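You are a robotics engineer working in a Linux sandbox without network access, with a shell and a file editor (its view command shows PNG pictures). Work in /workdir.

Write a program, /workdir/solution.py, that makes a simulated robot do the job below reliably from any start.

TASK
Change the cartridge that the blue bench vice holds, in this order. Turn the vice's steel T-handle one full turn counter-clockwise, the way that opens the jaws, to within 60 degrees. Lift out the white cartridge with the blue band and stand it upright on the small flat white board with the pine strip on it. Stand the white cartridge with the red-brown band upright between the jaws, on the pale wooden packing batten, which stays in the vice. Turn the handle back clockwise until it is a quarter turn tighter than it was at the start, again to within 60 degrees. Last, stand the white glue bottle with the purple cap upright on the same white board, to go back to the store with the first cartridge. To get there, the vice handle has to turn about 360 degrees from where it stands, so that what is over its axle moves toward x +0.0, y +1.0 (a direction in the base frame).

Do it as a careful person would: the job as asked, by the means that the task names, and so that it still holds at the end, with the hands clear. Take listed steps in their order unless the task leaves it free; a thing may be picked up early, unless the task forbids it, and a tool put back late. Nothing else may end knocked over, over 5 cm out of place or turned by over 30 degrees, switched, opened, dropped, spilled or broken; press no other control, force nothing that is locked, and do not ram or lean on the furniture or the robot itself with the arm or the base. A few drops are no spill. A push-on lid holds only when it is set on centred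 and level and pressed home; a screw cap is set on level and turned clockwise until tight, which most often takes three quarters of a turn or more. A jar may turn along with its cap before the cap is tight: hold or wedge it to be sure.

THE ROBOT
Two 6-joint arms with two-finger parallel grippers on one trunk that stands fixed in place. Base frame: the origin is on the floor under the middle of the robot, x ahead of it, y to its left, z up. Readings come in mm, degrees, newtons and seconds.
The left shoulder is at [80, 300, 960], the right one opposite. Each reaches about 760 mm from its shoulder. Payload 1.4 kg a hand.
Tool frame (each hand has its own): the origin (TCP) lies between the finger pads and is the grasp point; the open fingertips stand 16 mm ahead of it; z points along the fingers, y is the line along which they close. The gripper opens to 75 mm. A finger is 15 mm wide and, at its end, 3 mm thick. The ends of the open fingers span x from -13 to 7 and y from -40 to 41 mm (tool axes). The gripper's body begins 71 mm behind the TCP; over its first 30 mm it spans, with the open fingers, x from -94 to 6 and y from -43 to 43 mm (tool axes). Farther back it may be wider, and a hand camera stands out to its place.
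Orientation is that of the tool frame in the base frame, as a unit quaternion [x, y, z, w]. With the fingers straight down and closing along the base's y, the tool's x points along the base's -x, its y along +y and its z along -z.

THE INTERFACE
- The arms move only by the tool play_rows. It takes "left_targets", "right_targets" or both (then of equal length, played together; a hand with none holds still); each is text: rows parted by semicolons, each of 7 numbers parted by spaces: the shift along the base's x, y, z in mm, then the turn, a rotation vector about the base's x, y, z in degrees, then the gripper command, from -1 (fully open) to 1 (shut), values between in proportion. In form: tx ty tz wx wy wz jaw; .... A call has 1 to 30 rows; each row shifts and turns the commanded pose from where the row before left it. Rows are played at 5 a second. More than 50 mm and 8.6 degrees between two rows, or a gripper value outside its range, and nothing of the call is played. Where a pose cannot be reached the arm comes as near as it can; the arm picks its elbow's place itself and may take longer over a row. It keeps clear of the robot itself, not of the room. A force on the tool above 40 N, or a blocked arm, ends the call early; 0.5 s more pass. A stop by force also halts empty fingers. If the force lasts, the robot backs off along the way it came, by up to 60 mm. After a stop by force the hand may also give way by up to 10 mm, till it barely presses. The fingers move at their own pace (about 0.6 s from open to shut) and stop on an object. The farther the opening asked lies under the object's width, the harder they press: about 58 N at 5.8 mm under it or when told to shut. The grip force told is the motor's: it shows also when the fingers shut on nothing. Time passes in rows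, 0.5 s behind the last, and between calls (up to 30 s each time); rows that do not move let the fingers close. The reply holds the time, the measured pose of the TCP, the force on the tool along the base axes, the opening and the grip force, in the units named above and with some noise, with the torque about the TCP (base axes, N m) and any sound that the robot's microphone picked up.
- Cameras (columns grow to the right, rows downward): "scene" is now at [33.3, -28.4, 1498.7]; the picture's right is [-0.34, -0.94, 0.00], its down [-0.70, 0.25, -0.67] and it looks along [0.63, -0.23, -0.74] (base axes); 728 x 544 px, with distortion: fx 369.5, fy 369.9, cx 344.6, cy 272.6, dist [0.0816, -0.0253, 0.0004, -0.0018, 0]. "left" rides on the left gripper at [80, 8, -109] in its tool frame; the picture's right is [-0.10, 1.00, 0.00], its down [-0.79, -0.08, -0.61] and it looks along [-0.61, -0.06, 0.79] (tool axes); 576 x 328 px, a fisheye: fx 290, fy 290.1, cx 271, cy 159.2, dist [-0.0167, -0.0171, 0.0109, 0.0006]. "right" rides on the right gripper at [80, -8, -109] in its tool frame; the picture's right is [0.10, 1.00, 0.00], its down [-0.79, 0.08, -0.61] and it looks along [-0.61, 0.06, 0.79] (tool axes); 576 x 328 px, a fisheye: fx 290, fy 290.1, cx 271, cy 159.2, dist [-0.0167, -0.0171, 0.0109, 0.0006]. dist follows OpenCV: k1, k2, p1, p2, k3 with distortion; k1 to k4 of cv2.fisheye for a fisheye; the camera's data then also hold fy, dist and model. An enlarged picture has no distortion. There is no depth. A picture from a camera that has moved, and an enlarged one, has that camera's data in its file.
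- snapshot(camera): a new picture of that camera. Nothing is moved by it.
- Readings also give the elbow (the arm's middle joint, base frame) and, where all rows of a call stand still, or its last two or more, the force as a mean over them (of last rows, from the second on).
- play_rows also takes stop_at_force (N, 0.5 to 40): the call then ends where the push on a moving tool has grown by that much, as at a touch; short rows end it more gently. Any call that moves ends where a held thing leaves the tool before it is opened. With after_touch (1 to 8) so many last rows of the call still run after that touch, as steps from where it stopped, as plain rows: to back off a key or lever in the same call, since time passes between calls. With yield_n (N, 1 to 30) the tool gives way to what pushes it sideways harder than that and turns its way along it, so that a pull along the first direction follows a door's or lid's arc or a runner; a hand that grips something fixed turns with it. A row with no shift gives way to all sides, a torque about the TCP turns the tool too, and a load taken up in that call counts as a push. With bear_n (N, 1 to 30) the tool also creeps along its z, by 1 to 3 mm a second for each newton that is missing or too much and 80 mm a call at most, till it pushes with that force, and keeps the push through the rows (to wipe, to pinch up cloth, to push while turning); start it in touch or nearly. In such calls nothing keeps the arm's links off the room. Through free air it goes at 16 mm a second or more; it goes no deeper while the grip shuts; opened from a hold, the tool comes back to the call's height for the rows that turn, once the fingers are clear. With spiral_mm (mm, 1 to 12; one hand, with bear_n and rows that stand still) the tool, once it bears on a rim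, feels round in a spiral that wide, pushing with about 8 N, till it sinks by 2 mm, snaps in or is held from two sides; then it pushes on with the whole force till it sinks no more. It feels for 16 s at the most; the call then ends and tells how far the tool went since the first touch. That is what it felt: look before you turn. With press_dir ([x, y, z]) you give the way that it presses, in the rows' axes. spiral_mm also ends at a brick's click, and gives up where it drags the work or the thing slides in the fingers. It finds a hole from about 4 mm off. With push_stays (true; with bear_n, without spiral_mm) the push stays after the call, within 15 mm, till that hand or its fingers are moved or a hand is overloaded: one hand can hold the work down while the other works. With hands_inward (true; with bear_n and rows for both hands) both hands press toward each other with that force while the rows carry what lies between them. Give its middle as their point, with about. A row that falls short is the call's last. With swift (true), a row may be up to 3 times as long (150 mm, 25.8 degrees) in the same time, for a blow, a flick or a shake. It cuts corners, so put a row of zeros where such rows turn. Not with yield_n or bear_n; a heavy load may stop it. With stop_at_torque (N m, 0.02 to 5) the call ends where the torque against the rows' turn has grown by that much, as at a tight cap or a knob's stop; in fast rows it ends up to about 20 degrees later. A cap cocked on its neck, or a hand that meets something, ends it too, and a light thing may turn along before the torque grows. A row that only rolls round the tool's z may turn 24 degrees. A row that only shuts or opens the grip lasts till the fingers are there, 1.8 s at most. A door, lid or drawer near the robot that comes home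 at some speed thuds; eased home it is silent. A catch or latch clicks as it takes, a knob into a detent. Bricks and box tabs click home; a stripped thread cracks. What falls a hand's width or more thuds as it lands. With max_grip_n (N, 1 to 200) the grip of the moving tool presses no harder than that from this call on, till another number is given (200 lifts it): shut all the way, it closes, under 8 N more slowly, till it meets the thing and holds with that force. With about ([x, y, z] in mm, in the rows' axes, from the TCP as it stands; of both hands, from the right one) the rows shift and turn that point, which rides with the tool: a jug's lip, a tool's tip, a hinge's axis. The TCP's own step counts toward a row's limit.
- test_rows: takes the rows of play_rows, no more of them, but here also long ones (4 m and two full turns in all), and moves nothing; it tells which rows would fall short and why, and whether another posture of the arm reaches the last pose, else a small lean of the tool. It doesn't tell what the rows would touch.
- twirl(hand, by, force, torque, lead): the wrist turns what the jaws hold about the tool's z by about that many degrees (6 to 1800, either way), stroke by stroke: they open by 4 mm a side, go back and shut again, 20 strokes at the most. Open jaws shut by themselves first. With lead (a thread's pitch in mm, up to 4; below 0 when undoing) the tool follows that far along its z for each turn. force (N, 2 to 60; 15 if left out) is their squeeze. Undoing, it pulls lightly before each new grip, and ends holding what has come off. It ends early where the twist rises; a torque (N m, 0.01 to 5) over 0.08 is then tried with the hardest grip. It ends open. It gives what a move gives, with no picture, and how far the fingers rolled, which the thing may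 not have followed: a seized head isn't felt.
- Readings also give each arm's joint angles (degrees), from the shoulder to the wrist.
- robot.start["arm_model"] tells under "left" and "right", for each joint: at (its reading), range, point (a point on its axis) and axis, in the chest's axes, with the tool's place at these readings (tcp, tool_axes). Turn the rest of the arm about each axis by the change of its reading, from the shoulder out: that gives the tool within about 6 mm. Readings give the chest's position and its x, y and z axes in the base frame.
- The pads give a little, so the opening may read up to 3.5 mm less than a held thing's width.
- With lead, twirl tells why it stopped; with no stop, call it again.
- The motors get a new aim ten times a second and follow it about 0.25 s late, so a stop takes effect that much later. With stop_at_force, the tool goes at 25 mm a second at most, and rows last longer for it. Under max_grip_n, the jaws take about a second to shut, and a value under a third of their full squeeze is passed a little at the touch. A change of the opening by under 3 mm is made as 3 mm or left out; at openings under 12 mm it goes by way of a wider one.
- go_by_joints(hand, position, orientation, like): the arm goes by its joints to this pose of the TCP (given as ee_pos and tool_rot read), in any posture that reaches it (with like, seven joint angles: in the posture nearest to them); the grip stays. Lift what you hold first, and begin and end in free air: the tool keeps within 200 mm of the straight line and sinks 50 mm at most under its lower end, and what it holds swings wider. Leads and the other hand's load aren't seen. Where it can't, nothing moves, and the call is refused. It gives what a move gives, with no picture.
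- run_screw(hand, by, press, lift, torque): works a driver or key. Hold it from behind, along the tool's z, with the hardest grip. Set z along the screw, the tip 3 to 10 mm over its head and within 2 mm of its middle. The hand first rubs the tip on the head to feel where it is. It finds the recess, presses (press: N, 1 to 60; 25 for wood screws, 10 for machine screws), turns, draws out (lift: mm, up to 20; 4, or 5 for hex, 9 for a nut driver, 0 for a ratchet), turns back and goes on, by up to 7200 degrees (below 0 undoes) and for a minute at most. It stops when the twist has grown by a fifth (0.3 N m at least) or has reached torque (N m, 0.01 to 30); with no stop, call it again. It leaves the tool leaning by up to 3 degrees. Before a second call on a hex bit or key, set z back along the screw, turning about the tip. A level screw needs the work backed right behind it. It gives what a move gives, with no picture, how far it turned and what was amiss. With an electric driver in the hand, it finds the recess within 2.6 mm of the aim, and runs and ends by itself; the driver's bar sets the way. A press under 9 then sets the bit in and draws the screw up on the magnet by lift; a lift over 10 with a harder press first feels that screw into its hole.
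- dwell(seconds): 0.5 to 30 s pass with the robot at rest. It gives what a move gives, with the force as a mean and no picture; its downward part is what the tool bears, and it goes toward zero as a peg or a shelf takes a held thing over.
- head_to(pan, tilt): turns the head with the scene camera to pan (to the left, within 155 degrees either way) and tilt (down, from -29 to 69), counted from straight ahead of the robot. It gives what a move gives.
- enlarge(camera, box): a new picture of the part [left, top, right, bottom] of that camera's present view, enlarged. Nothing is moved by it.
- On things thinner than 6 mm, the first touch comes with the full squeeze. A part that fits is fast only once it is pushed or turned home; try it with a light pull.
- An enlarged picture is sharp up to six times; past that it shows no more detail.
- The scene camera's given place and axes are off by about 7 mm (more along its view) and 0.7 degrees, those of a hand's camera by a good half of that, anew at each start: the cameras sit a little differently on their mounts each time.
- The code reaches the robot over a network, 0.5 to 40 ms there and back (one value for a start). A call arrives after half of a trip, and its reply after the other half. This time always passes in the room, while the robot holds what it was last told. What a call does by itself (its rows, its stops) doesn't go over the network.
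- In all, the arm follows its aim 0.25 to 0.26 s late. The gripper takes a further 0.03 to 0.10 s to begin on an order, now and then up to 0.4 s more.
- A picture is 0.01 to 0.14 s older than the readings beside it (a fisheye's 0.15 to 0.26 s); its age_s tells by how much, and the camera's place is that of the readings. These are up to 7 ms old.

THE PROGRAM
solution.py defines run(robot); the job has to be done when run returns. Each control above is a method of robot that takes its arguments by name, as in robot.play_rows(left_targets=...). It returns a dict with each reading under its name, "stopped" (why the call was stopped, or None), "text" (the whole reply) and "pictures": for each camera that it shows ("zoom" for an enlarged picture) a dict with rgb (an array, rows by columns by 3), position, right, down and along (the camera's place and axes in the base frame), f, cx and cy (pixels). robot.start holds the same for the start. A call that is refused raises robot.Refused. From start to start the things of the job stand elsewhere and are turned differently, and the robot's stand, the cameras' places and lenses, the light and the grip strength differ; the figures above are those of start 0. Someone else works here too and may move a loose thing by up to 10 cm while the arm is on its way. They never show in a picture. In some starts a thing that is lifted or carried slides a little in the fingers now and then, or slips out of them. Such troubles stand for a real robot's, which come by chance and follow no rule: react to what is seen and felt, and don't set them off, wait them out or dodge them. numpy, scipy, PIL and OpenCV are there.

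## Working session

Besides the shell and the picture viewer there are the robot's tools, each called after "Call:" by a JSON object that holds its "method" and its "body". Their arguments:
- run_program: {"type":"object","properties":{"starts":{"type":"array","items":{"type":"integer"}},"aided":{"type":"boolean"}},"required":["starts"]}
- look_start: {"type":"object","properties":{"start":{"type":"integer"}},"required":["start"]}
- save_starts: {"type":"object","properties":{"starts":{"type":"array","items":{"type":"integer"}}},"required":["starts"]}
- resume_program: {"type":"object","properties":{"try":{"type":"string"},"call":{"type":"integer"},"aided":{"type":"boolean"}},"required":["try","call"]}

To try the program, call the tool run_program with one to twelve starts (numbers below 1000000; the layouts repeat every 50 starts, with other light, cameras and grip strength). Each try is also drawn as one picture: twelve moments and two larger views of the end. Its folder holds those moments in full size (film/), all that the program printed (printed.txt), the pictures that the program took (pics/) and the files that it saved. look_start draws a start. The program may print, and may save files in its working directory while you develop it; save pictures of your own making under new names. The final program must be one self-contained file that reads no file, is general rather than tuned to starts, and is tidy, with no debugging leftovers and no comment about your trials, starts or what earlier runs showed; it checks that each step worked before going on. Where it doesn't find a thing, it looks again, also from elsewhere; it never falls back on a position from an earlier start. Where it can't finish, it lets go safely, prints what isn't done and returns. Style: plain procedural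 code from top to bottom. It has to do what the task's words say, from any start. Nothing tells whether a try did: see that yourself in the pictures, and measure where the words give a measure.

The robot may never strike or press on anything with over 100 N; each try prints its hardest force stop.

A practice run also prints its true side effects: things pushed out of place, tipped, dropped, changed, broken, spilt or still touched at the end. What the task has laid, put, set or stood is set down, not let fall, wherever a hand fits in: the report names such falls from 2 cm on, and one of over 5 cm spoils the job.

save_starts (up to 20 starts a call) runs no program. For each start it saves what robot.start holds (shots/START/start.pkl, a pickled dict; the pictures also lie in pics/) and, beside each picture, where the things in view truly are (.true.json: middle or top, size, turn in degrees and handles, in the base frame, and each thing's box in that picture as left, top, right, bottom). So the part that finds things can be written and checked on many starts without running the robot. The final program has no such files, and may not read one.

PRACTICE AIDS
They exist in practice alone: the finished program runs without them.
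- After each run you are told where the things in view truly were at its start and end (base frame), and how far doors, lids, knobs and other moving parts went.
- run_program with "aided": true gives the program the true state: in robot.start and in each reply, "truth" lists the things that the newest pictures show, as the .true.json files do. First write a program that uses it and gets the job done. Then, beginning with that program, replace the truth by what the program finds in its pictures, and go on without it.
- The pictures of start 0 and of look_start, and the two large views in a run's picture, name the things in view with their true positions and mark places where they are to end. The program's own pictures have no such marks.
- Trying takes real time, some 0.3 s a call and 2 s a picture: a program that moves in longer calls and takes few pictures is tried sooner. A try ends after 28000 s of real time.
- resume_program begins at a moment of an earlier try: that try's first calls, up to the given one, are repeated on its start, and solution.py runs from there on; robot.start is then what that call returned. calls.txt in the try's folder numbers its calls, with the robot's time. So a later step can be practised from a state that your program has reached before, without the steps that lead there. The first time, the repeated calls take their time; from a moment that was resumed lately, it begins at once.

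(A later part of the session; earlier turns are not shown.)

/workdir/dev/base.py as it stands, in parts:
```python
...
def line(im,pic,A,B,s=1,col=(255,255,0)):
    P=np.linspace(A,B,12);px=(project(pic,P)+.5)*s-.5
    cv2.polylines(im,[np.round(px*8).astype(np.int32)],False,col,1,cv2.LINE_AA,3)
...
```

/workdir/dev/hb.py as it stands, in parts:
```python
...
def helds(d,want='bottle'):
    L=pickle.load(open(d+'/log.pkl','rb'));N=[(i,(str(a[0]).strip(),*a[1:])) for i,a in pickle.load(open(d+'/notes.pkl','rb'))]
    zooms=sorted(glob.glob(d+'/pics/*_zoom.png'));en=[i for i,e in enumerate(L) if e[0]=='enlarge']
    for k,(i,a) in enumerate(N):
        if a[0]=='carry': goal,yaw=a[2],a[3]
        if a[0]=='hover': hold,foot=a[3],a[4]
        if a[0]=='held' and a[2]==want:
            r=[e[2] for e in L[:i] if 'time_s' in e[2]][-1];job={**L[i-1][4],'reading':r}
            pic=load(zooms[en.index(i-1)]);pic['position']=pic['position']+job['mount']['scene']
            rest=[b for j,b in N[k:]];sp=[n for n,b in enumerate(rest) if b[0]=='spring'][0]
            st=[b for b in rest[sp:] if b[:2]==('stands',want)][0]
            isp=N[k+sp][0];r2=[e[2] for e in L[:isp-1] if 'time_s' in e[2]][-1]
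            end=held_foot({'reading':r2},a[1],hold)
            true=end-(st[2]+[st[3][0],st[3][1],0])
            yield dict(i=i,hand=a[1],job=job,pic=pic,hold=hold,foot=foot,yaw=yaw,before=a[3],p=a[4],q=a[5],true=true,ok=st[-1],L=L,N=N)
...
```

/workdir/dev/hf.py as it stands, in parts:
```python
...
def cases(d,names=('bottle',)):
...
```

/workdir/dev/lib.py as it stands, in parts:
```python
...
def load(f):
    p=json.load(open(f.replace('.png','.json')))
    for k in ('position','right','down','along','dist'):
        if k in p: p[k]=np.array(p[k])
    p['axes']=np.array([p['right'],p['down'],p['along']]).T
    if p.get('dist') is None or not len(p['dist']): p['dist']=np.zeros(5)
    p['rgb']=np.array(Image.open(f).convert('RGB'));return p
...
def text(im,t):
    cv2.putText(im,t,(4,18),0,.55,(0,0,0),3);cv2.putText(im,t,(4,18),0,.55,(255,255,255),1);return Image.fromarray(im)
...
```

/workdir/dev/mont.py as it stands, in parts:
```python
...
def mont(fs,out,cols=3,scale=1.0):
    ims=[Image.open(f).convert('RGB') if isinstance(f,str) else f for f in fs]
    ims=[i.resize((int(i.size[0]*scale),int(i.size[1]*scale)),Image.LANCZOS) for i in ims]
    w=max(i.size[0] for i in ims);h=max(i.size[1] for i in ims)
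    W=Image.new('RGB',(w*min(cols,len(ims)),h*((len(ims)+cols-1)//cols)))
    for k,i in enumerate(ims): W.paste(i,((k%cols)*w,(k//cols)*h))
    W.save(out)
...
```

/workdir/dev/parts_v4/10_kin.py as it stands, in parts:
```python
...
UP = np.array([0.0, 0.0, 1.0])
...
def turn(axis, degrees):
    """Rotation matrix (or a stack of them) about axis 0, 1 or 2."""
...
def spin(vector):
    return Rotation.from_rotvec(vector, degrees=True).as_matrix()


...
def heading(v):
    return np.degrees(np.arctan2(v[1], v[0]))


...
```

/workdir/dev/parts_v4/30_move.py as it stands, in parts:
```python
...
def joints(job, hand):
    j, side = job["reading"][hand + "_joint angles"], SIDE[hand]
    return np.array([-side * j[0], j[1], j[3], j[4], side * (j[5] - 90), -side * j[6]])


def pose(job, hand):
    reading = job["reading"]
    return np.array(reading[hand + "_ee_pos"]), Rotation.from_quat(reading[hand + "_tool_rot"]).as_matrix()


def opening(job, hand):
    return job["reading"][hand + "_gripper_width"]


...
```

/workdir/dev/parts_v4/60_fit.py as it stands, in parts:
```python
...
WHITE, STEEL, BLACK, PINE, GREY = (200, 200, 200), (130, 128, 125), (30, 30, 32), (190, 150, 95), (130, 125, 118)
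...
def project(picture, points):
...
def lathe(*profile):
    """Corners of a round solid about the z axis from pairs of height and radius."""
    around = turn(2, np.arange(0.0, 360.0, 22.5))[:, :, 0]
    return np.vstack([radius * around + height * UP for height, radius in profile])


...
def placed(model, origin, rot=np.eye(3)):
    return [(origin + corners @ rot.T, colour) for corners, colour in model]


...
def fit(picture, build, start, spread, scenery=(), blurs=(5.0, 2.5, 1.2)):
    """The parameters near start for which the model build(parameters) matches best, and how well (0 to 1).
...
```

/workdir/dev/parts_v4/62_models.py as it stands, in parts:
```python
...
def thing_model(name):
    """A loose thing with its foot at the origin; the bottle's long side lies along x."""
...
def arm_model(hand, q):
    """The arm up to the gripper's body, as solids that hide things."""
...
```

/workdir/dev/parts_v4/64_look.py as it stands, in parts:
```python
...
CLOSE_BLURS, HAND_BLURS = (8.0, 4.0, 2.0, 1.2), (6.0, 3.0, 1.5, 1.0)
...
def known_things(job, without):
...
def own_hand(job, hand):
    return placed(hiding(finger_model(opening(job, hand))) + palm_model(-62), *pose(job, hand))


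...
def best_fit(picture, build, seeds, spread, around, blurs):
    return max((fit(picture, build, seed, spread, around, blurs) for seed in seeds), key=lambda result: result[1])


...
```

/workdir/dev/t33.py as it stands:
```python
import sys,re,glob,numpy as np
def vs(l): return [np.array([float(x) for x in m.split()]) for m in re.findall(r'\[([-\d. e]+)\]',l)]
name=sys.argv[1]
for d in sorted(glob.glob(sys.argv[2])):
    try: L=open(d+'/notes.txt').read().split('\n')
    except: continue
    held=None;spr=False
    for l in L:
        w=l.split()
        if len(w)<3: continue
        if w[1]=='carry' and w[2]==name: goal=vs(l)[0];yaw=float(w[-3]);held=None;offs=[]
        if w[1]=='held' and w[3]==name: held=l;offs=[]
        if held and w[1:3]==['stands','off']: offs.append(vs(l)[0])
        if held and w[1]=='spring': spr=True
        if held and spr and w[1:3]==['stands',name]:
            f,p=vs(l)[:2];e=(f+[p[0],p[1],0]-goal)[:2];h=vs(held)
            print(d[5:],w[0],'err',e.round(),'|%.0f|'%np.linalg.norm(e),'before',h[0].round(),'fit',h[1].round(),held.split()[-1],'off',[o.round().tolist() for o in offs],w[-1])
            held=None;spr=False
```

View /workdir/v/a.png

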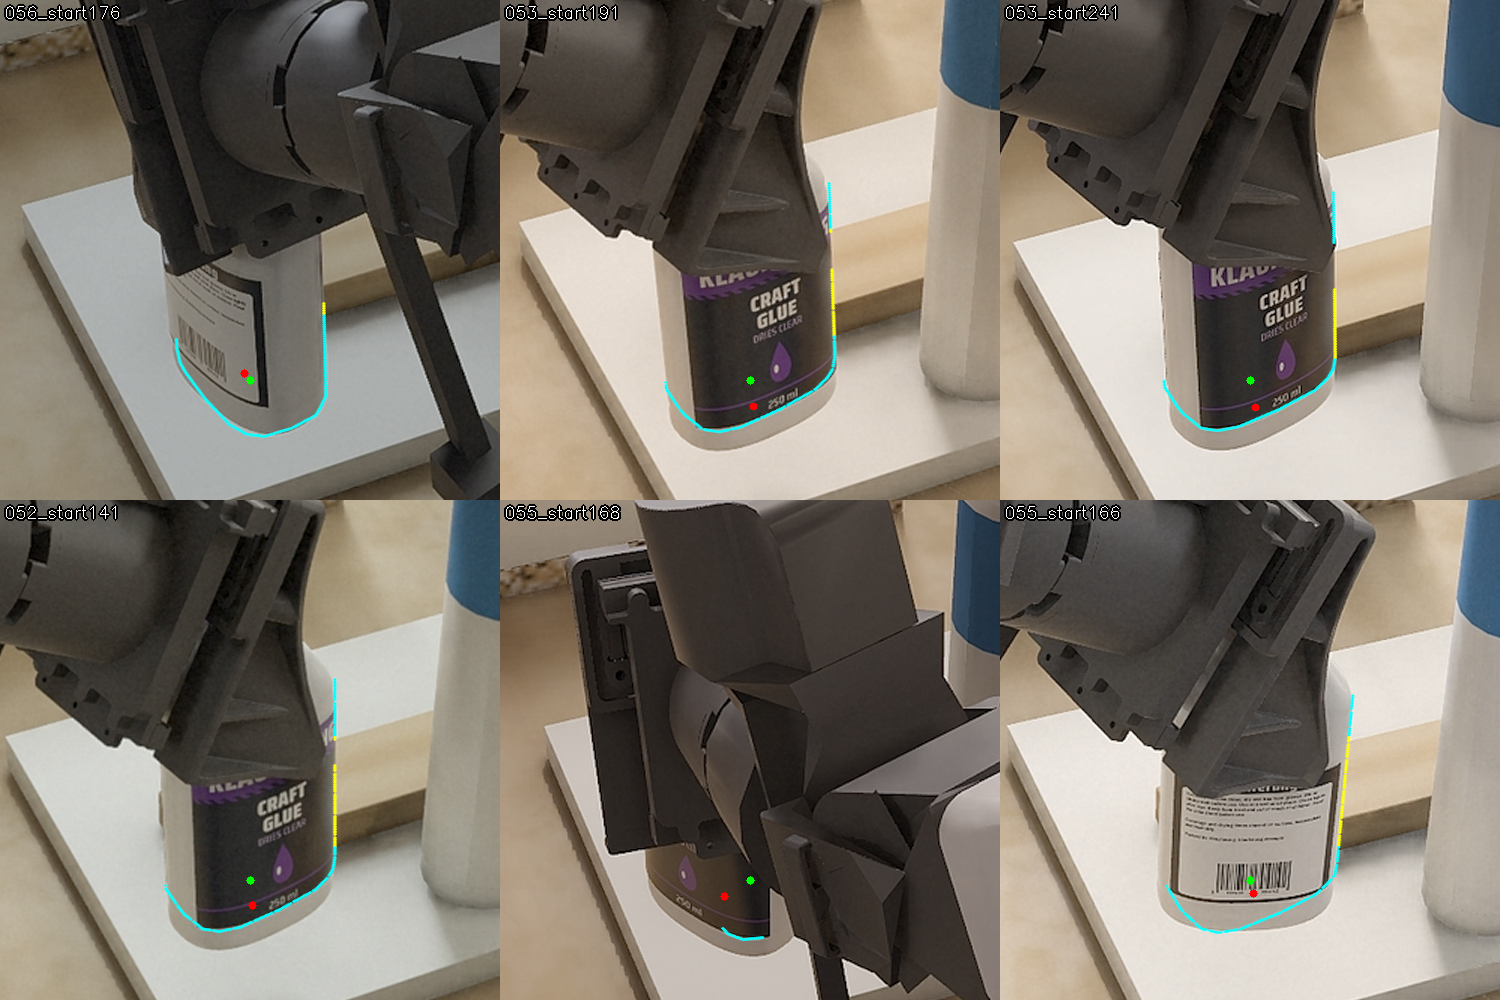

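```bash
cd /workdir; cat > dev/t34.py <<'E'
from hb import *
# unwrap the standing bottle from close-ups with the true pose as fitted
ims=[]
for d in sys.argv[1:]:
    d='runs/'+d;L=pickle.load(open(d+'/log.pkl','rb'));N=pickle.load(open(d+'/notes.pkl','rb'))
    zooms=sorted(glob.glob(d+'/pics/*_zoom.png'));en=[i for i,e in enumerate(L) if e[0]=='enlarge']
    i,a=[(i,a) for i,a in N if a[:2]==('stands','bottle') and a[-1] and a[4]>.5][-1]
    job=L[i-1][4];pic=load(zooms[en.index(i-1)]);pic['position']=pic['position']+job['mount']['scene']
    foot=a[2]+[a[3][0],a[3][1],0];R=turn(2,a[3][2]);side=np.sign((pic['position']-foot)@R[:,1])
    x,z=np.meshgrid(np.arange(-32,32.1,.2),np.arange(110,-5,-.2))
    y=20.5*(1-(np.abs(x)/32.5)**(2/.6))**(.6/2)*side
    px=project(pic,foot+np.stack([x,y,z],-1)@R.T)
    im=cv2.remap(pic['rgb'],np.float32(px),None,cv2.INTER_CUBIC)
    for zz in range(0,110,10): cv2.line(im,(0,int((110-zz)*5)),(12,int((110-zz)*5)),(255,0,0))
    for xx in range(-30,31,10): cv2.line(im,(int((xx+32)*5),560),(int((xx+32)*5),574),(255,0,0))
    ims.append(text(im,d[9:]))
mont(ims,'v/a.png',6,1)
E
python3 dev/t34.py 053_start191 052_start141 055_start166 056_start172 056_start174 056_start175 056_start177 056_start178 056_start179 056_start180 056_start181 056_start182
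```

```text
(no output)
```

View /workdir/v/a.png

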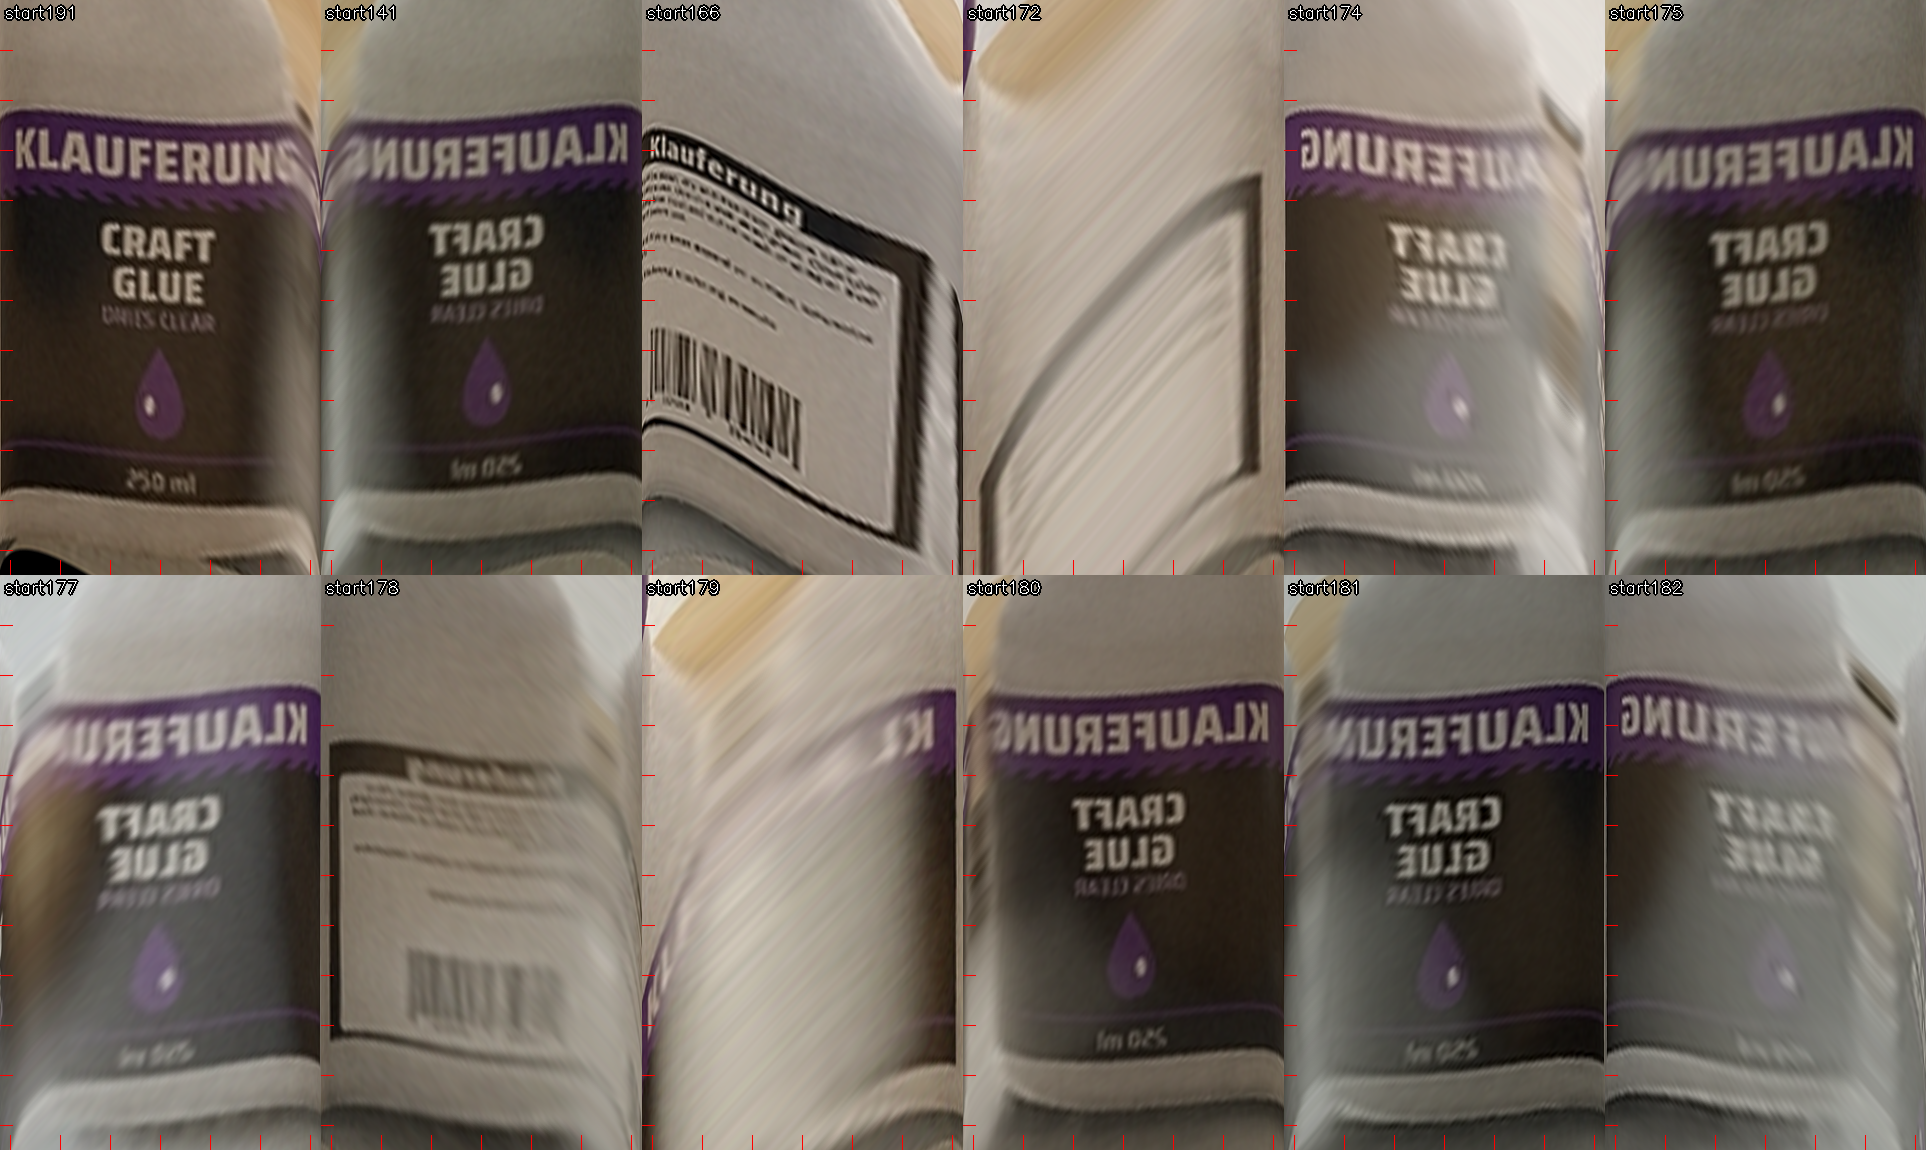

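```bash
cd /workdir; cat > dev/t35.py <<'E'
from hb import *
import os
if not os.path.exists('/tmp/held.pkl'):
    C=[]
    for d in sorted(glob.glob('runs/05[2-6]_start*')):
        try: c=list(helds(d))[-1]
        except Exception as e: print(d,'skip');continue
        if c['ok']:
            c.pop('L');c.pop('N');c['d']=d[5:];C.append(c)
    pickle.dump(C,open('/tmp/held.pkl','wb'))
C=pickle.load(open('/tmp/held.pkl','rb'))
def body(e,prof):
    ring=lathe((0,1));return np.vstack([np.sign(ring)*np.abs(ring)**e*[a,b,0]+z*UP for z,a,b in prof])
def model_with(label,e=0.6,lx=29.5,z0=12,z1=80):
    m=thing_model('bottle')
    m[0]=(np.vstack([body(e,((0, 30.5, 19), (4.5, 32.5, 20.5), (95, 32.5, 20.5), (108, 25, 16.5))),lathe((131,12))]),WHITE)
    if label:
        b=body(e,((z0,33,21),(z1,33,21)));b=b[np.abs(b[:,0])<lx+2.5]
        m.append((b,BLACK))
    return m
def run(c,model,spread,yaws=None):
    job,h=c['job'],c['hand'];w=opening(job,h)
    around = known_things(job,'bottle') + placed(arm_model(h, joints(job, h)) + own_hand(job, h), -c['before'])
    y0=c['yaw']+90*(w>58)
    if yaws is None:
        m=placed(model,np.zeros(3),turn(2,y0))
        p,q=fit(c['pic'],lambda p: placed(m,c['foot']-p[:3],spin([p[3],p[4],0])),(*c['before'],0,0),spread,around,CLOSE_BLURS)
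    else:
        a=yaws(w)
        p,q=best_fit(c['pic'],lambda p: placed(model,c['foot']-p[:3],spin([p[3],p[4],0])@turn(2,c['yaw']+p[5])),[(*c['before'],0,0,y) for y in {a,-a}],(*spread,6),around,CLOSE_BLURS)
    return p,q
def err(c,o):
    s=c['pic']['position']-c['foot'];s=s/s[2];e=o[:3]-c['true'];return np.linalg.norm((e-e[2]*s)[:2])
S0=(8,8,6,2,2);S1=(10,10,6,2.5,2.5)
askew=lambda w: float(np.interp(w,(41,47,50,60,64),(0,28,36,65,90)))
V={'now':(model_with(0),S0),'label':(model_with(1),S0),'label.75':(model_with(1,.75),S0),'label+yaw':(model_with(1,.75),S0,askew),'yaw':(model_with(0,.75),S0,askew),'wide':(model_with(1,.75),S1,askew)}
if __name__=='__main__':
  k=int(sys.argv[1]);R=[]
  for c in C[k::2]:
    r={n:run(c,*v) for n,v in V.items()};R.append((c['d'],err(c,c['before']),{n:(err(c,p),q,p) for n,(p,q) in r.items()}))
    print(c['d'],'w%.0f'%opening(c['job'],c['hand']),'prior %2.0f'%err(c,c['before']),' '.join('| %2.0f %.2f'%(err(c,p),q) for p,q in r.values()),flush=True)
  pickle.dump(R,open(f'/tmp/r{k}.pkl','wb'))
E
cd /workdir; python3 -c "
import sys;sys.path.insert(0,'dev');import t35;print(len(t35.C))"; (python3 dev/t35.py 0 > /tmp/c0.txt 2>&1 &); python3 dev/t35.py 1 > /tmp/c1.txt 2>&1; sleep 15; cat /tmp/c0.txt /tmp/c1.txt | sort
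```

```text
54
052_start140 w38 prior 13 |  3 0.66 |  3 0.62 |  3 0.69 |  3 0.69 |  3 0.71 |  3 0.69
052_start141 w39 prior 10 | 14 0.64 |  3 0.65 |  3 0.69 |  2 0.70 | 14 0.64 |  2 0.70
052_start146 w42 prior  5 |  7 0.68 |  7 0.72 |  6 0.73 |  4 0.73 |  3 0.70 |  4 0.74
052_start190 w39 prior  1 |  7 0.61 |  4 0.64 |  3 0.68 |  4 0.68 |  4 0.60 |  4 0.68
052_start40 w40 prior  6 |  8 0.57 |  6 0.54 |  4 0.62 |  4 0.66 |  4 0.62 |  4 0.66
052_start41 w39 prior 10 | 11 0.65 |  4 0.61 |  2 0.67 |  2 0.70 | 11 0.66 |  2 0.70
052_start46 w42 prior  4 |  4 0.59 |  3 0.56 |  4 0.66 |  3 0.69 |  3 0.68 |  3 0.69
053_start106 w40 prior 14 |  5 0.54 |  6 0.41 |  6 0.46 |  6 0.47 |  5 0.56 |  7 0.55
053_start142 w27 prior  3 |  2 0.64 |  7 0.32 | 19 0.47 | 11 0.37 |  1 0.64 | 33 -0.00
053_start143 w38 prior  6 |  2 0.50 |  2 0.58 |  3 0.60 |  2 0.59 |  2 0.66 |  3 0.65
053_start144 w50 prior 20 |  6 0.49 | 20 0.00 |  1 0.41 |  9 0.30 |  4 0.49 |  7 0.31
053_start145 w40 prior  9 |  1 0.62 |  2 0.57 |  2 0.58 |  1 0.56 |  1 0.67 |  2 0.59
053_start147 w41 prior  4 |  3 0.58 |  2 0.44 |  4 0.56 |  2 0.61 |  3 0.63 |  3 0.63
053_start148 w40 prior  4 |  5 0.58 |  4 0.50 |  3 0.47 |  4 0.51 |  5 0.63 |  4 0.49
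053_start149 w41 prior 14 |  2 0.66 |  3 0.58 |  4 0.58 |  4 0.67 |  3 0.74 |  4 0.68
053_start191 w39 prior 17 | 14 0.64 |  2 0.66 |  2 0.69 |  2 0.66 | 15 0.66 |  1 0.70
053_start241 w39 prior  9 | 15 0.69 |  4 0.66 |  3 0.71 |  3 0.74 | 15 0.70 |  3 0.74
053_start291 w40 prior  5 |  3 0.56 |  3 0.60 |  3 0.64 |  3 0.61 |  2 0.59 |  3 0.64
053_start87 w40 prior  3 |  3 0.62 |  2 0.46 |  4 0.54 |  3 0.52 |  3 0.72 |  3 0.52
054_start142 w38 prior  5 |  3 0.60 |  3 0.44 |  3 0.50 |  4 0.55 |  3 0.70 |  6 0.58
054_start143 w38 prior  7 |  3 0.63 |  3 0.57 |  3 0.66 |  2 0.67 |  2 0.71 |  3 0.67
054_start150 w40 prior 22 |  3 0.57 |  1 0.40 |  3 0.48 |  6 0.48 |  6 0.62 |  2 0.58
054_start151 w40 prior 10 |  2 0.53 |  3 0.51 |  4 0.56 |  5 0.54 |  5 0.60 |  5 0.53
054_start152 w42 prior 14 |  5 0.38 |  5 0.32 |  5 0.44 |  3 0.70 |  3 0.69 |  3 0.71
054_start153 w39 prior  5 |  2 0.61 |  2 0.46 |  2 0.50 |  1 0.52 |  1 0.64 |  1 0.51
054_start154 w41 prior 19 |  4 0.36 |  4 0.28 |  4 0.32 |  3 0.49 |  3 0.65 |  2 0.50
054_start155 w42 prior 10 | 11 0.34 |  3 0.38 |  5 0.51 |  1 0.47 | 22 0.53 |  4 0.56
054_start156 w42 prior 10 |  5 0.52 |  5 0.39 |  6 0.47 |  6 0.47 |  3 0.67 |  5 0.50
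054_start157 w40 prior  7 |  1 0.65 |  2 0.53 |  3 0.59 |  2 0.59 |  2 0.72 |  3 0.61
054_start158 w60 prior 17 |  7 0.62 |  7 0.40 |  6 0.45 |  1 0.69 |  1 0.69 |  1 0.69
054_start159 w40 prior  5 |  4 0.43 |  3 0.41 |  4 0.49 |  4 0.51 |  3 0.71 |  3 0.49
055_start160 w41 prior  2 |  4 0.58 |  3 0.43 |  5 0.49 |  5 0.51 |  4 0.70 |  5 0.51
055_start161 w39 prior  5 |  5 0.00 |  5 0.00 |  5 0.05 |  5 0.00 |  5 0.00 |  5 0.00
055_start162 w41 prior  2 |  4 0.46 |  7 0.33 |  5 0.37 |  4 0.49 |  4 0.67 |  5 0.49
055_start164 w39 prior 16 |  3 0.71 |  3 0.68 |  3 0.75 |  2 0.68 |  3 0.75 |  2 0.66
055_start165 w39 prior 16 |  1 0.63 |  2 0.59 |  2 0.67 |  2 0.67 |  2 0.70 |  2 0.66
055_start166 w48 prior  1 |  7 0.50 |  6 0.39 |  9 0.44 |  5 0.60 |  4 0.62 |  5 0.59
055_start167 w39 prior  3 |  1 0.46 |  1 0.48 |  1 0.53 |  3 0.53 |  2 0.59 |  3 0.54
055_start168 w50 prior  2 | 13 0.86 |  8 0.49 | 11 0.87 | 13 0.76 |  4 0.88 | 13 0.76
055_start169 w39 prior  2 |  4 0.59 |  4 0.49 |  4 0.52 |  3 0.50 |  4 0.63 |  3 0.53
055_start170 w60 prior 15 |  2 0.53 |  2 0.46 |  1 0.59 |  5 0.61 |  3 0.73 |  4 0.62
055_start171 w48 prior 10 |  6 0.34 |  7 0.32 | 10 0.26 |  3 0.38 | 16 0.38 |  3 0.51
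056_start163 w39 prior  6 |  3 0.57 |  3 0.41 |  3 0.43 |  3 0.41 |  3 0.58 |  3 0.41
056_start172 w47 prior 13 |  6 0.51 |  6 0.44 |  6 0.51 |  2 0.57 |  2 0.65 |  3 0.57
056_start173 w39 prior  5 |  3 0.54 |  2 0.46 |  2 0.51 |  2 0.51 |  1 0.57 |  2 0.54
056_start174 w39 prior  2 |  3 0.59 |  4 0.56 |  3 0.66 |  3 0.66 |  3 0.69 |  3 0.65
056_start175 w39 prior  2 |  9 0.58 |  4 0.63 |  4 0.68 |  4 0.68 |  5 0.53 |  4 0.67
056_start176 w38 prior 28 |  5 0.60 |  6 0.46 |  7 0.52 |  5 0.53 |  4 0.72 |  6 0.56
056_start177 w41 prior  3 |  3 0.50 |  4 0.51 |  4 0.52 |  4 0.61 |  3 0.60 |  4 0.60
056_start178 w39 prior  3 | 27 0.13 | 24 0.19 | 23 0.22 | 23 0.17 | 21 0.12 | 23 0.17
056_start179 w47 prior  7 |  8 0.45 |  7 0.29 |  8 0.36 |  3 0.55 |  3 0.68 |  3 0.55
056_start180 w39 prior 10 | 10 0.40 |  4 0.65 | 11 0.54 | 12 0.54 | 10 0.39 | 10 0.58
056_start181 w39 prior  9 | 11 0.62 |  6 0.33 |  2 0.64 |  1 0.64 | 14 0.53 |  1 0.57
056_start182 w38 prior  0 |  3 0.63 |  4 0.57 |  4 0.69 |  2 0.69 |  4 0.73 |  3 0.69
```

```bash
cd /workdir; cat dev/t30.py; cat dev/hf.py; cat > dev/t36.py <<'E'
from t35 import *
def m2(e,a,b):
    m=thing_model('bottle');m[0]=(np.vstack([body(e,((0,a-2,b-1.5),(4.5,a,b),(95,a,b),(108,25,16.5))),lathe((131,12))]),WHITE);return m
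CC=[c for c in C if c['q']>.45 and 37<opening(c['job'],c['hand'])<43][::2]
for e,a,b in [(.7,32.5,20.5),(.8,32.5,20.5),(.9,32.5,20.5),(.8,33.5,20.5),(.8,32.5,21.5),(.9,33.5,21.5),(.8,31.5,20.5),(.8,32.5,19.5)][int(sys.argv[1])::2]:
    print(e,a,b,np.mean([run(c,m2(e,a,b),S0,askew)[1] for c in CC]).round(3),flush=True)
E
(python3 dev/t36.py 0 > /tmp/c0.txt 2>&1 &); python3 dev/t36.py 1 > /tmp/c1.txt 2>&1; sleep 8; cat /tmp/c0.txt /tmp/c1.txt | sort
```

```text
import glob,re
for d in sorted(glob.glob('runs/0[3-9]*_start*')):
    try: L=open(d+'/notes.txt').read().split('\n')
    except: continue
    out=[]
    on=False
    for l in L:
        if re.match(r'\d+ bottle \{',l): on=True; out.append('\n   P%s '%re.search(r"'pitch': ([\d.]+)",l).group(1))
        elif re.match(r'\d+ (red|blue) \{',l): on=False
        if not on: continue
        if re.match(r'\d+ hand \w+ bottle',l):
            v=[float(x) for x in re.search(r'\[(.*)\]',l).group(1).split()]
            out.append('(%3.0f %3.0f %3.0f|%3.0f %3.0f q%s)'%(*v[:3],v[3],v[4],l.split()[-2]))
        if 'gripped' in l: out.append('G'+l.split()[2])
        if ' sag ' in l: out.append('sag'+'/'.join(l.split()[2:]))
        if 'held' in l and 'bottle' in l and 'STOP' not in l:
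            v=re.findall(r'\[(.*?)\]',l); v=[float(x) for x in v[1].split()]; out.append('H(%.0f %.0f %.0f q%s)'%(*v[:3],l.split()[-1]))
        if 'stands off' in l: out.append('off z%s'%re.search(r'\[(.*)\]',l).group(1).split()[2])
        if 'left the tool' in l: out.append('LEFT')
    if out: print(d[5:],' '.join(out).strip())
from lib import *
import re
def cases(d,names=('bottle',)):
    L=pickle.load(open(d+'/log.pkl','rb'));N=pickle.load(open(d+'/notes.pkl','rb'))
    files={h:sorted(glob.glob(f'{d}/pics/*_{h}.png'),key=lambda f:int(os.path.basename(f).split('_')[0])) for h in SIDE}
    for i,a in N:
        if a[0]=='hand' and a[2] in names:
            h=a[1];c,k,r,_,st=L[i-1]
            r=[e[2] for e in L[:i] if 'time_s' in e[2]][-1];job={**st,'reading':r};tcp,rot=pose(job,h)
            cand=[(np.linalg.norm(np.array(json.load(open(f[:-3]+'json'))['position'])-(tcp+rot@[80,8*SIDE[h],-109])),f) for f in files[h]]
            cand.sort();f=cand[0][1]
            pic=load(f);pic['position']=pic['position']+rot@job['mount'][h]
            yield i,h,a[2],job,pic,a[3],a[4],f
def whole_of(job,h,name):
    tcp=pose(job,h)[0];model=thing_model(name);foot=job['foot'][name]
    disp=lambda m,p:placed(placed(m,p[:3]-tcp),tcp,spin(p[3:6]))
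    return disp,lambda p:disp(placed(model,foot,turn(2,job['bottle yaw']+p[6])),p)
if __name__=='__main__':
    ims=[]
    for d in sys.argv[1:]:
        for i,h,n,job,pic,p,q,f in list(cases(d))[-2:]:
            disp,whole=whole_of(job,h,n)
            ims.append(text(overlay(pic,whole(p)+disp(placed(board_model(),*job['board']),p),own_hand(job,h),s=1.5,n=900),f'{d[-8:]} {p.round()} {q:.2f}'))
    mont(ims,'v/a.png',2,1)
0.7 32.5 20.5 0.654
0.8 31.5 20.5 0.664
0.8 32.5 19.5 0.634
0.8 32.5 20.5 0.668
0.8 32.5 21.5 0.643
0.8 33.5 20.5 0.674
0.9 32.5 20.5 0.629
0.9 33.5 21.5 0.661
```

```bash
cd /workdir; for n in blue red; do python3 dev/t33.py $n 'runs/05[3-6]_start*' | awk -F'|' '{n++; if ($2>=9) print} END{print n}' | cut -c1-190; done
cat > dev/t37.py <<'E'
from t35 import *
def m3(label=True,z0=11,z1=87,lx=31):
    m=thing_model('bottle');m[0]=(np.vstack([body(.8,((0,31,19),(4.5,33,20.5),(95,33,20.5),(108,25,16.5))),lathe((131,12))]),WHITE)
    b=body(.8,((z0,33.5,21),(z1,33.5,21)));b=b[(b[:,1]>1)&(np.abs(b[:,0])<lx+2.5)]
    return m+[(b,BLACK)]*label
def run2(c,model,spread):
    job,h=c['job'],c['hand'];w=opening(job,h);a=askew(w)
    around = known_things(job,'bottle') + placed(arm_model(h, joints(job, h)) + own_hand(job, h), -c['before'])
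    R=[fit(c['pic'],lambda p: placed(model,c['foot']-p[:3],spin([p[3],p[4],0])@turn(2,c['yaw']+p[5])),(*c['before'],0,0,y+b),(*spread,6),around,CLOSE_BLURS) for y in {a,-a} for b in (0,180)]
    return sorted(R,key=lambda r:-r[1])
if __name__=='__main__':
  for c in C[int(sys.argv[1])::2]:
    out=''
    for S in (S0,S1):
        R=run2(c,m3(),S)
        out+=' || '+' | '.join('%2.0f %.2f'%(err(c,p),q) for p,q in R[:2])+' d%.1f'%np.linalg.norm((R[0][0][:5]-[*c['before'],0,0])/S)
    print(c['d'],'w%.0f'%opening(c['job'],c['hand']),'prior %2.0f'%err(c,c['before']),out,flush=True)
E
(python3 dev/t37.py 0 > /tmp/c0.txt 2>&1 &); python3 dev/t37.py 1 > /tmp/c1.txt 2>&1; sleep 12; cat /tmp/c0.txt /tmp/c1.txt | sort
```

```text
053_start144 184 err [  1. -13.] |13| before [ 25.   6. -17.] fit [ 25.   6. -17.   0.   0.] 0.00 off [[1.0, -0.0, 2.0]] True
053_start191 190 err [1. 9.] |9| before [-13.  -7.  25.] fit [-13.  -7.  25.   0.   0.] 0.00 off [[-2.0, 2.0, -5.0]] True
055_start171 205 err [-27.   1.] |27| before [ 6.  7. -2.] fit [ 1.  4. -1. -0.  1.] 0.49 off [[9.0, -5.0, 26.0], [-0.0, -1.0, 2.0]] True
056_start163 139 err [17.  2.] |17| before [-33. -14.  15.] fit [-17. -17.   8.   1.   5.] 0.45 off [[3.0, -0.0, 4.0]] True
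056_start179 115 err [  4. -11.] |11| before [-1. 10.  4.] fit [ 1. 17.  4.  0. -0.] 0.25 off [[-2.0, -2.0, 0.0]] True
056_start180 140 err [-6.  8.] |10| before [-22.  -5.  13.] fit [-22.  -5.  13.   0.   0.] 0.00 off [[-2.0, 2.0, -4.0]] True
55
053_start143 214 err [ 1. 12.] |12| before [-1.  2. 14.] fit [ -2. -10.  18.   1.  -2.] 0.70 off [[0.0, 2.0, -6.0]] True
054_start150 169 err [ 0. 10.] |10| before [ 8. -4. 14.] fit [  4. -10.  13.  -0.  -2.] 0.73 off [[-0.0, 3.0, -3.0]] True
054_start158 171 err [  3. -15.] |16| before [-11.  -6.   0.] fit [ 3.  5.  4. -0. -1.] 0.80 off [[-0.0, 7.0, -11.0], [-0.0, 1.0, 0.0]] True
055_start163 242 err [ 10. -12.] |15| before [-11. -18.  19.] fit [-22. -14.  11.  -2.   4.] 0.37 off [[1.0, -1.0, 3.0]] True
055_start164 190 err [ -0. -10.] |10| before [ 1. -0. -8.] fit [ -1.  -9. -16.   2.  -2.] 0.63 off [[-0.0, -1.0, 6.0], [0.0, 2.0, 0.0]] True
055_start170 190 err [-4. 10.] |11| before [ 6. -6. 10.] fit [ -4. -13.   7.   0.  -1.] 0.75 off [[0.0, 0.0, 3.0]] True
48
052_start140 w38 prior 13  ||  3 0.75 |  3 0.70 d1.9 ||  4 0.75 |  3 0.68 d1.8
052_start141 w39 prior 10  ||  2 0.70 | 14 0.65 d2.0 ||  2 0.70 | 14 0.64 d2.0
052_start146 w42 prior  5  ||  3 0.76 |  3 0.76 d1.5 ||  4 0.77 |  4 0.76 d1.4
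052_start190 w39 prior  1  ||  3 0.72 |  3 0.60 d1.3 ||  4 0.72 | 14 0.55 d1.3
052_start40 w40 prior  6  ||  3 0.70 |  3 0.59 d1.5 ||  4 0.71 |  3 0.58 d1.5
052_start41 w39 prior 10  ||  2 0.72 | 11 0.66 d3.5 ||  2 0.70 | 11 0.66 d1.9
052_start46 w42 prior  4  ||  3 0.75 |  2 0.75 d1.8 ||  2 0.76 |  2 0.75 d1.4
053_start106 w40 prior 14  ||  4 0.56 |  6 0.53 d1.7 ||  3 0.62 |  7 0.54 d1.9
053_start142 w27 prior  3  ||  2 0.64 |  8 0.48 d1.1 ||  2 0.64 | 34 0.02 d0.8
053_start143 w38 prior  6  ||  2 0.62 |  2 0.60 d1.3 ||  2 0.69 |  2 0.62 d0.9
053_start144 w50 prior 20  ||  6 0.52 |  4 0.34 d3.0 ||  7 0.48 |  8 0.24 d2.4
053_start145 w40 prior  9  ||  1 0.67 |  1 0.53 d1.3 ||  2 0.67 |  2 0.61 d1.5
053_start147 w41 prior  4  ||  3 0.60 |  3 0.59 d1.0 ||  3 0.61 |  3 0.59 d0.8
053_start148 w40 prior  4  ||  4 0.63 |  2 0.48 d1.2 ||  5 0.63 |  5 0.47 d0.3
053_start149 w41 prior 14  ||  2 0.73 |  4 0.70 d2.2 ||  3 0.74 |  4 0.68 d2.2
053_start191 w39 prior 17  ||  2 0.68 | 14 0.65 d3.2 ||  1 0.70 | 14 0.65 d3.3
053_start241 w39 prior  9  ||  3 0.74 | 14 0.70 d2.6 ||  2 0.75 | 14 0.70 d2.5
053_start291 w40 prior  5  ||  4 0.63 |  2 0.58 d2.9 ||  3 0.65 |  2 0.58 d1.5
053_start87 w40 prior  3  ||  3 0.72 |  4 0.56 d1.0 ||  2 0.71 |  6 0.65 d0.8
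054_start142 w38 prior  5  ||  3 0.69 |  5 0.56 d1.1 ||  4 0.70 |  6 0.65 d1.1
054_start143 w38 prior  7  ||  2 0.74 |  2 0.68 d1.3 ||  3 0.75 |  3 0.69 d2.0
054_start150 w40 prior 22  ||  1 0.67 |  4 0.55 d2.4 ||  1 0.67 |  4 0.65 d2.1
054_start151 w40 prior 10  ||  3 0.70 |  5 0.52 d2.2 ||  2 0.70 |  5 0.52 d1.8
054_start152 w42 prior 14  ||  3 0.71 |  3 0.71 d1.8 ||  3 0.71 |  4 0.70 d1.5
054_start153 w39 prior  5  ||  1 0.64 |  2 0.44 d1.3 ||  1 0.65 |  2 0.47 d1.4
054_start154 w41 prior 19  ||  3 0.66 |  3 0.40 d2.4 ||  3 0.65 |  4 0.40 d2.1
054_start155 w42 prior 10  ||  4 0.60 |  4 0.58 d5.6 ||  6 0.63 |  3 0.59 d5.4
054_start156 w42 prior 10  ||  3 0.66 |  2 0.66 d1.3 ||  3 0.66 |  6 0.58 d1.0
054_start157 w40 prior  7  ||  3 0.66 |  1 0.65 d5.0 ||  3 0.67 |  1 0.65 d3.9
054_start158 w60 prior 17  ||  1 0.73 |  1 0.67 d2.9 ||  1 0.73 |  1 0.68 d2.6
054_start159 w40 prior  5  ||  4 0.53 |  4 0.49 d2.1 ||  4 0.69 |  4 0.59 d0.8
055_start160 w41 prior  2  ||  4 0.69 |  5 0.56 d1.2 ||  4 0.69 |  6 0.57 d1.4
055_start161 w39 prior  5  ||  6 0.00 |  5 0.00 d1.5 ||  5 0.00 |  5 0.00 d0.0
055_start162 w41 prior  2  ||  4 0.66 |  4 0.66 d1.5 ||  3 0.66 |  4 0.66 d1.3
055_start164 w39 prior 16  ||  3 0.76 |  3 0.74 d1.6 ||  3 0.76 | 16 0.00 d1.3
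055_start165 w39 prior 16  ||  3 0.74 | 28 0.47 d2.0 ||  2 0.76 | 27 0.45 d2.5
055_start166 w48 prior  1  ||  4 0.64 |  6 0.50 d1.2 || 14 0.62 |  6 0.58 d1.9
055_start167 w39 prior  3  ||  2 0.66 |  1 0.50 d2.6 ||  3 0.66 |  2 0.50 d2.5
055_start168 w50 prior  2  || 17 0.88 |  2 0.00 d1.8 || 17 0.88 | 17 0.88 d1.5
055_start169 w39 prior  2  ||  3 0.64 |  6 0.44 d0.8 ||  4 0.63 |  7 0.58 d0.7
055_start170 w60 prior 15  ||  3 0.73 |  1 0.64 d2.3 ||  3 0.73 |  1 0.64 d1.8
055_start171 w48 prior 10  ||  5 0.40 | 16 0.39 d1.2 ||  2 0.41 | 16 0.35 d4.7
056_start163 w39 prior  6  ||  3 0.57 |  4 0.39 d1.4 ||  3 0.58 |  4 0.38 d1.4
056_start172 w47 prior 13  ||  2 0.66 |  2 0.54 d2.0 ||  3 0.67 |  2 0.55 d1.9
056_start173 w39 prior  5  ||  2 0.60 |  1 0.57 d1.4 ||  1 0.56 |  2 0.55 d1.2
056_start174 w39 prior  2  ||  3 0.74 |  3 0.65 d1.0 ||  3 0.74 |  3 0.66 d1.0
056_start175 w39 prior  2  ||  4 0.70 |  9 0.53 d1.7 ||  4 0.70 |  4 0.52 d1.7
056_start176 w38 prior 28  ||  4 0.67 |  6 0.48 d3.2 ||  4 0.67 |  7 0.57 d2.7
056_start177 w41 prior  3  ||  4 0.70 |  3 0.54 d1.4 ||  3 0.70 |  3 0.54 d1.0
056_start178 w39 prior  3  ||  6 0.61 | 22 0.15 d4.3 ||  6 0.60 | 21 0.16 d3.6
056_start179 w47 prior  7  ||  3 0.68 |  2 0.52 d0.9 ||  2 0.69 | 16 0.49 d1.3
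056_start180 w39 prior 10  || 10 0.46 | 10 0.41 d2.1 || 11 0.58 | 10 0.38 d2.5
056_start181 w39 prior  9  ||  2 0.69 | 14 0.44 d2.0 ||  3 0.71 | 10 0.56 d2.1
056_start182 w38 prior  0  ||  3 0.77 |  3 0.72 d1.2 ||  3 0.77 |  3 0.72 d1.0
```

```bash
cd /workdir; cat > dev/t38.py <<'E'
from t37 import *
import hf
old=thing_model('bottle');new=m3(False);lab=m3(True)
for d in sorted(glob.glob('runs/05[56]_start*'))[int(sys.argv[1])::2]:
    cs=list(hf.cases(d))[-2:];out=d[9:]
    for M,turns in ((old,(0,)),(new,(0,)),(lab,(0,180))):
        error=np.zeros(6);res=[]
        for (i,h,n,job,pic,p0,q0,f),doubt in zip(cs,(1,.4)):
            tcp=pose(job,h)[0];foot=job['foot'][n];disp=lambda m,p:placed(placed(m,p[:3]-tcp),tcp,spin(p[3:6]))
            whole=lambda p:disp(placed(M,foot,turn(2,job['bottle yaw']+p[6])),p)
            around=own_hand(job,h)+disp(known_things(job,n),error)
            p,q=best_fit(pic,whole,[(*error,t) for t in turns],(*doubt*np.repeat([11,3],3),5),around,HAND_BLURS)
            error=p[:6];res.append((p,q))
        R=turn(2,heading(pose(job,h)[1][:,2]))
        out+=' || %.2f %.2f d%2.0f f%3.0f s%3.0f z%3.0f'%(res[0][1],res[1][1],np.linalg.norm(res[0][0][:3]-res[1][0][:3]),*(res[1][0][:3]@R))
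        if len(turns)>1: out+=' %s'%[int(abs(r[0][6])>90) for r in res]
    print(out,flush=True)
E
(python3 dev/t38.py 0 > /tmp/c0.txt 2>&1 &); python3 dev/t38.py 1 > /tmp/c1.txt 2>&1; sleep 12; cat /tmp/c0.txt /tmp/c1.txt | sort
```

```text
start160 || 0.48 0.45 d 2 f -2 s  3 z  9 || 0.48 0.44 d 5 f -3 s  5 z 10 || 0.52 0.52 d 3 f -3 s  4 z  9 [0, 1]
start161 || 0.48 0.45 d 2 f 16 s -7 z 15 || 0.51 0.46 d 3 f 20 s -4 z 15 || 0.55 0.47 d 1 f 13 s -7 z 15 [1, 0]
start162 || 0.45 0.43 d 2 f -2 s 19 z  2 || 0.46 0.43 d 2 f -0 s 21 z  2 || 0.47 0.48 d 5 f -3 s 18 z  2 [0, 1]
start163 || 0.44 0.38 d 3 f-18 s-14 z 13 || 0.44 0.39 d 4 f-20 s-15 z 14 || 0.47 0.45 d 4 f-21 s-15 z 12 [0, 0]
start163 || 0.46 0.41 d 3 f-22 s-11 z 12 || 0.46 0.41 d 3 f-26 s-11 z 13 || 0.47 0.41 d 3 f-22 s -9 z 13 [0, 1]
start164 || 0.50 0.43 d 2 f 10 s -6 z -2 || 0.50 0.43 d 1 f  9 s -8 z -1 || 0.51 0.48 d 4 f 12 s -8 z -3 [0, 1]
start165 || 0.44 0.41 d 6 f  6 s -7 z 11 || 0.43 0.45 d 5 f 11 s -7 z  9 || 0.44 0.45 d 3 f  2 s -7 z 10 [1, 0]
start166 || 0.57 0.52 d 1 f  6 s  3 z  5 || 0.56 0.51 d 1 f  3 s  5 z  4 || 0.52 0.49 d 1 f -3 s  4 z  4 [0, 0]
start167 || 0.43 0.32 d 6 f 25 s  7 z -7 || 0.42 0.33 d 8 f 22 s  6 z -6 || 0.43 0.38 d 8 f 23 s  7 z -8 [1, 1]
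start168 || 0.52 0.46 d 1 f  2 s 10 z  7 || 0.51 0.46 d 2 f -2 s  7 z  6 || 0.57 0.55 d 1 f -4 s  7 z  6 [0, 0]
start169 || 0.55 0.60 d 4 f 13 s -4 z  1 || 0.55 0.58 d 1 f 12 s -5 z  1 || 0.58 0.62 d 3 f 14 s -3 z  1 [1, 1]
start170 || 0.54 0.50 d 2 f 12 s-10 z 12 || 0.54 0.50 d 3 f 12 s-10 z 11 || 0.56 0.52 d 5 f  8 s -9 z 11 [0, 0]
start171 || 0.35 0.43 d 4 f 10 s  6 z  5 || 0.35 0.44 d 2 f  5 s  6 z  5 || 0.49 0.58 d 1 f  2 s  7 z  2 [0, 0]
start172 || 0.45 0.44 d 2 f 21 s  7 z  2 || 0.35 0.22 d 7 f 31 s -1 z -0 || 0.41 0.40 d 5 f 11 s  5 z  2 [0, 1]
start173 || 0.45 0.42 d 3 f  3 s  2 z -0 || 0.41 0.42 d 7 f 12 s  1 z -1 || 0.46 0.46 d 6 f  6 s  3 z -2 [1, 1]
start174 || 0.35 0.39 d 2 f  8 s  7 z  5 || 0.29 0.36 d 5 f  7 s  4 z  5 || 0.43 0.44 d 4 f 17 s  8 z  4 [0, 1]
start175 || 0.60 0.54 d 3 f  1 s -7 z  0 || 0.58 0.54 d 5 f 19 s -8 z -0 || 0.66 0.61 d 1 f  3 s -7 z  3 [0, 0]
start176 || 0.45 0.43 d11 f 19 s  4 z  4 || 0.49 0.42 d 6 f 14 s  5 z  2 || 0.51 0.42 d 2 f -6 s  3 z  4 [0, 0]
start177 || 0.42 0.43 d 4 f 10 s  8 z -6 || 0.45 0.40 d 5 f  7 s  9 z -6 || 0.46 0.47 d 4 f  6 s  9 z -5 [0, 1]
start178 || 0.48 0.36 d 5 f -2 s  5 z -2 || 0.49 0.39 d 5 f  7 s  3 z -0 || 0.51 0.48 d 6 f -7 s  6 z -2 [0, 1]
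start179 || 0.51 0.40 d 2 f -2 s  3 z  9 || 0.52 0.40 d 2 f -3 s  5 z  9 || 0.52 0.45 d 9 f-13 s  3 z  6 [1, 0]
start180 || 0.54 0.46 d10 f  3 s-10 z 14 || 0.54 0.45 d 7 f -3 s -5 z 15 || 0.48 0.49 d 1 f -9 s -5 z 13 [1, 1]
start181 || 0.44 0.35 d10 f 18 s -1 z 12 || 0.43 0.36 d 9 f 15 s -0 z 13 || 0.44 0.43 d12 f 18 s  0 z 14 [1, 1]
start182 || 0.53 0.49 d 9 f 14 s -2 z 15 || 0.53 0.50 d10 f 10 s -3 z 17 || 0.55 0.51 d 4 f  4 s -1 z 15 [1, 1]
```

```bash
cd /workdir; cat > dev/t39.py <<'E'
from t37 import *
def m4(e,a):
    m=thing_model('bottle');m[0]=(np.vstack([body(e,((0,a-2,19),(4.5,a,20.5),(95,a,20.5),(108,25,16.5))),lathe((131,12))]),WHITE)
    b=body(e,((11,a+.5,21),(87,a+.5,21)));b=b[(b[:,1]>1)]
    return m+[(b,BLACK)]
R=[]
for c in C[int(sys.argv[1])::2]:
    R.append([(err(c,r[0]),r[1]) for r in [run2(c,m4(e,a),S0)[0] for e,a in ((.6,32.5),(.7,32.5),(.8,33))]])
pickle.dump(R,open(f'/tmp/r{sys.argv[1]}.pkl','wb'))
E
(python3 dev/t39.py 0 > /tmp/c0.txt 2>&1 &); python3 dev/t39.py 1 > /tmp/c1.txt 2>&1; sleep 15; python3 - <<'E'
import pickle,numpy as np
R=np.array(pickle.load(open('/tmp/r0.pkl','rb'))+pickle.load(open('/tmp/r1.pkl','rb')))
for k in range(3):
    e,q=R[:,k].T;ok=q>.42;print('blind',(~ok).sum(),'mean q',q.mean().round(2),'err',e[ok].mean().round(1),np.sort(e[ok])[-8:].round())
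E
```

```text
blind 3 mean q 0.61 err 4.2 [ 5.  6.  6.  9. 11. 14. 16. 16.]
blind 1 mean q 0.65 err 3.8 [ 5.  5.  5.  6.  7. 14. 14. 16.]
blind 2 mean q 0.66 err 3.4 [ 4.  4.  4.  4.  6.  6. 10. 17.]
```

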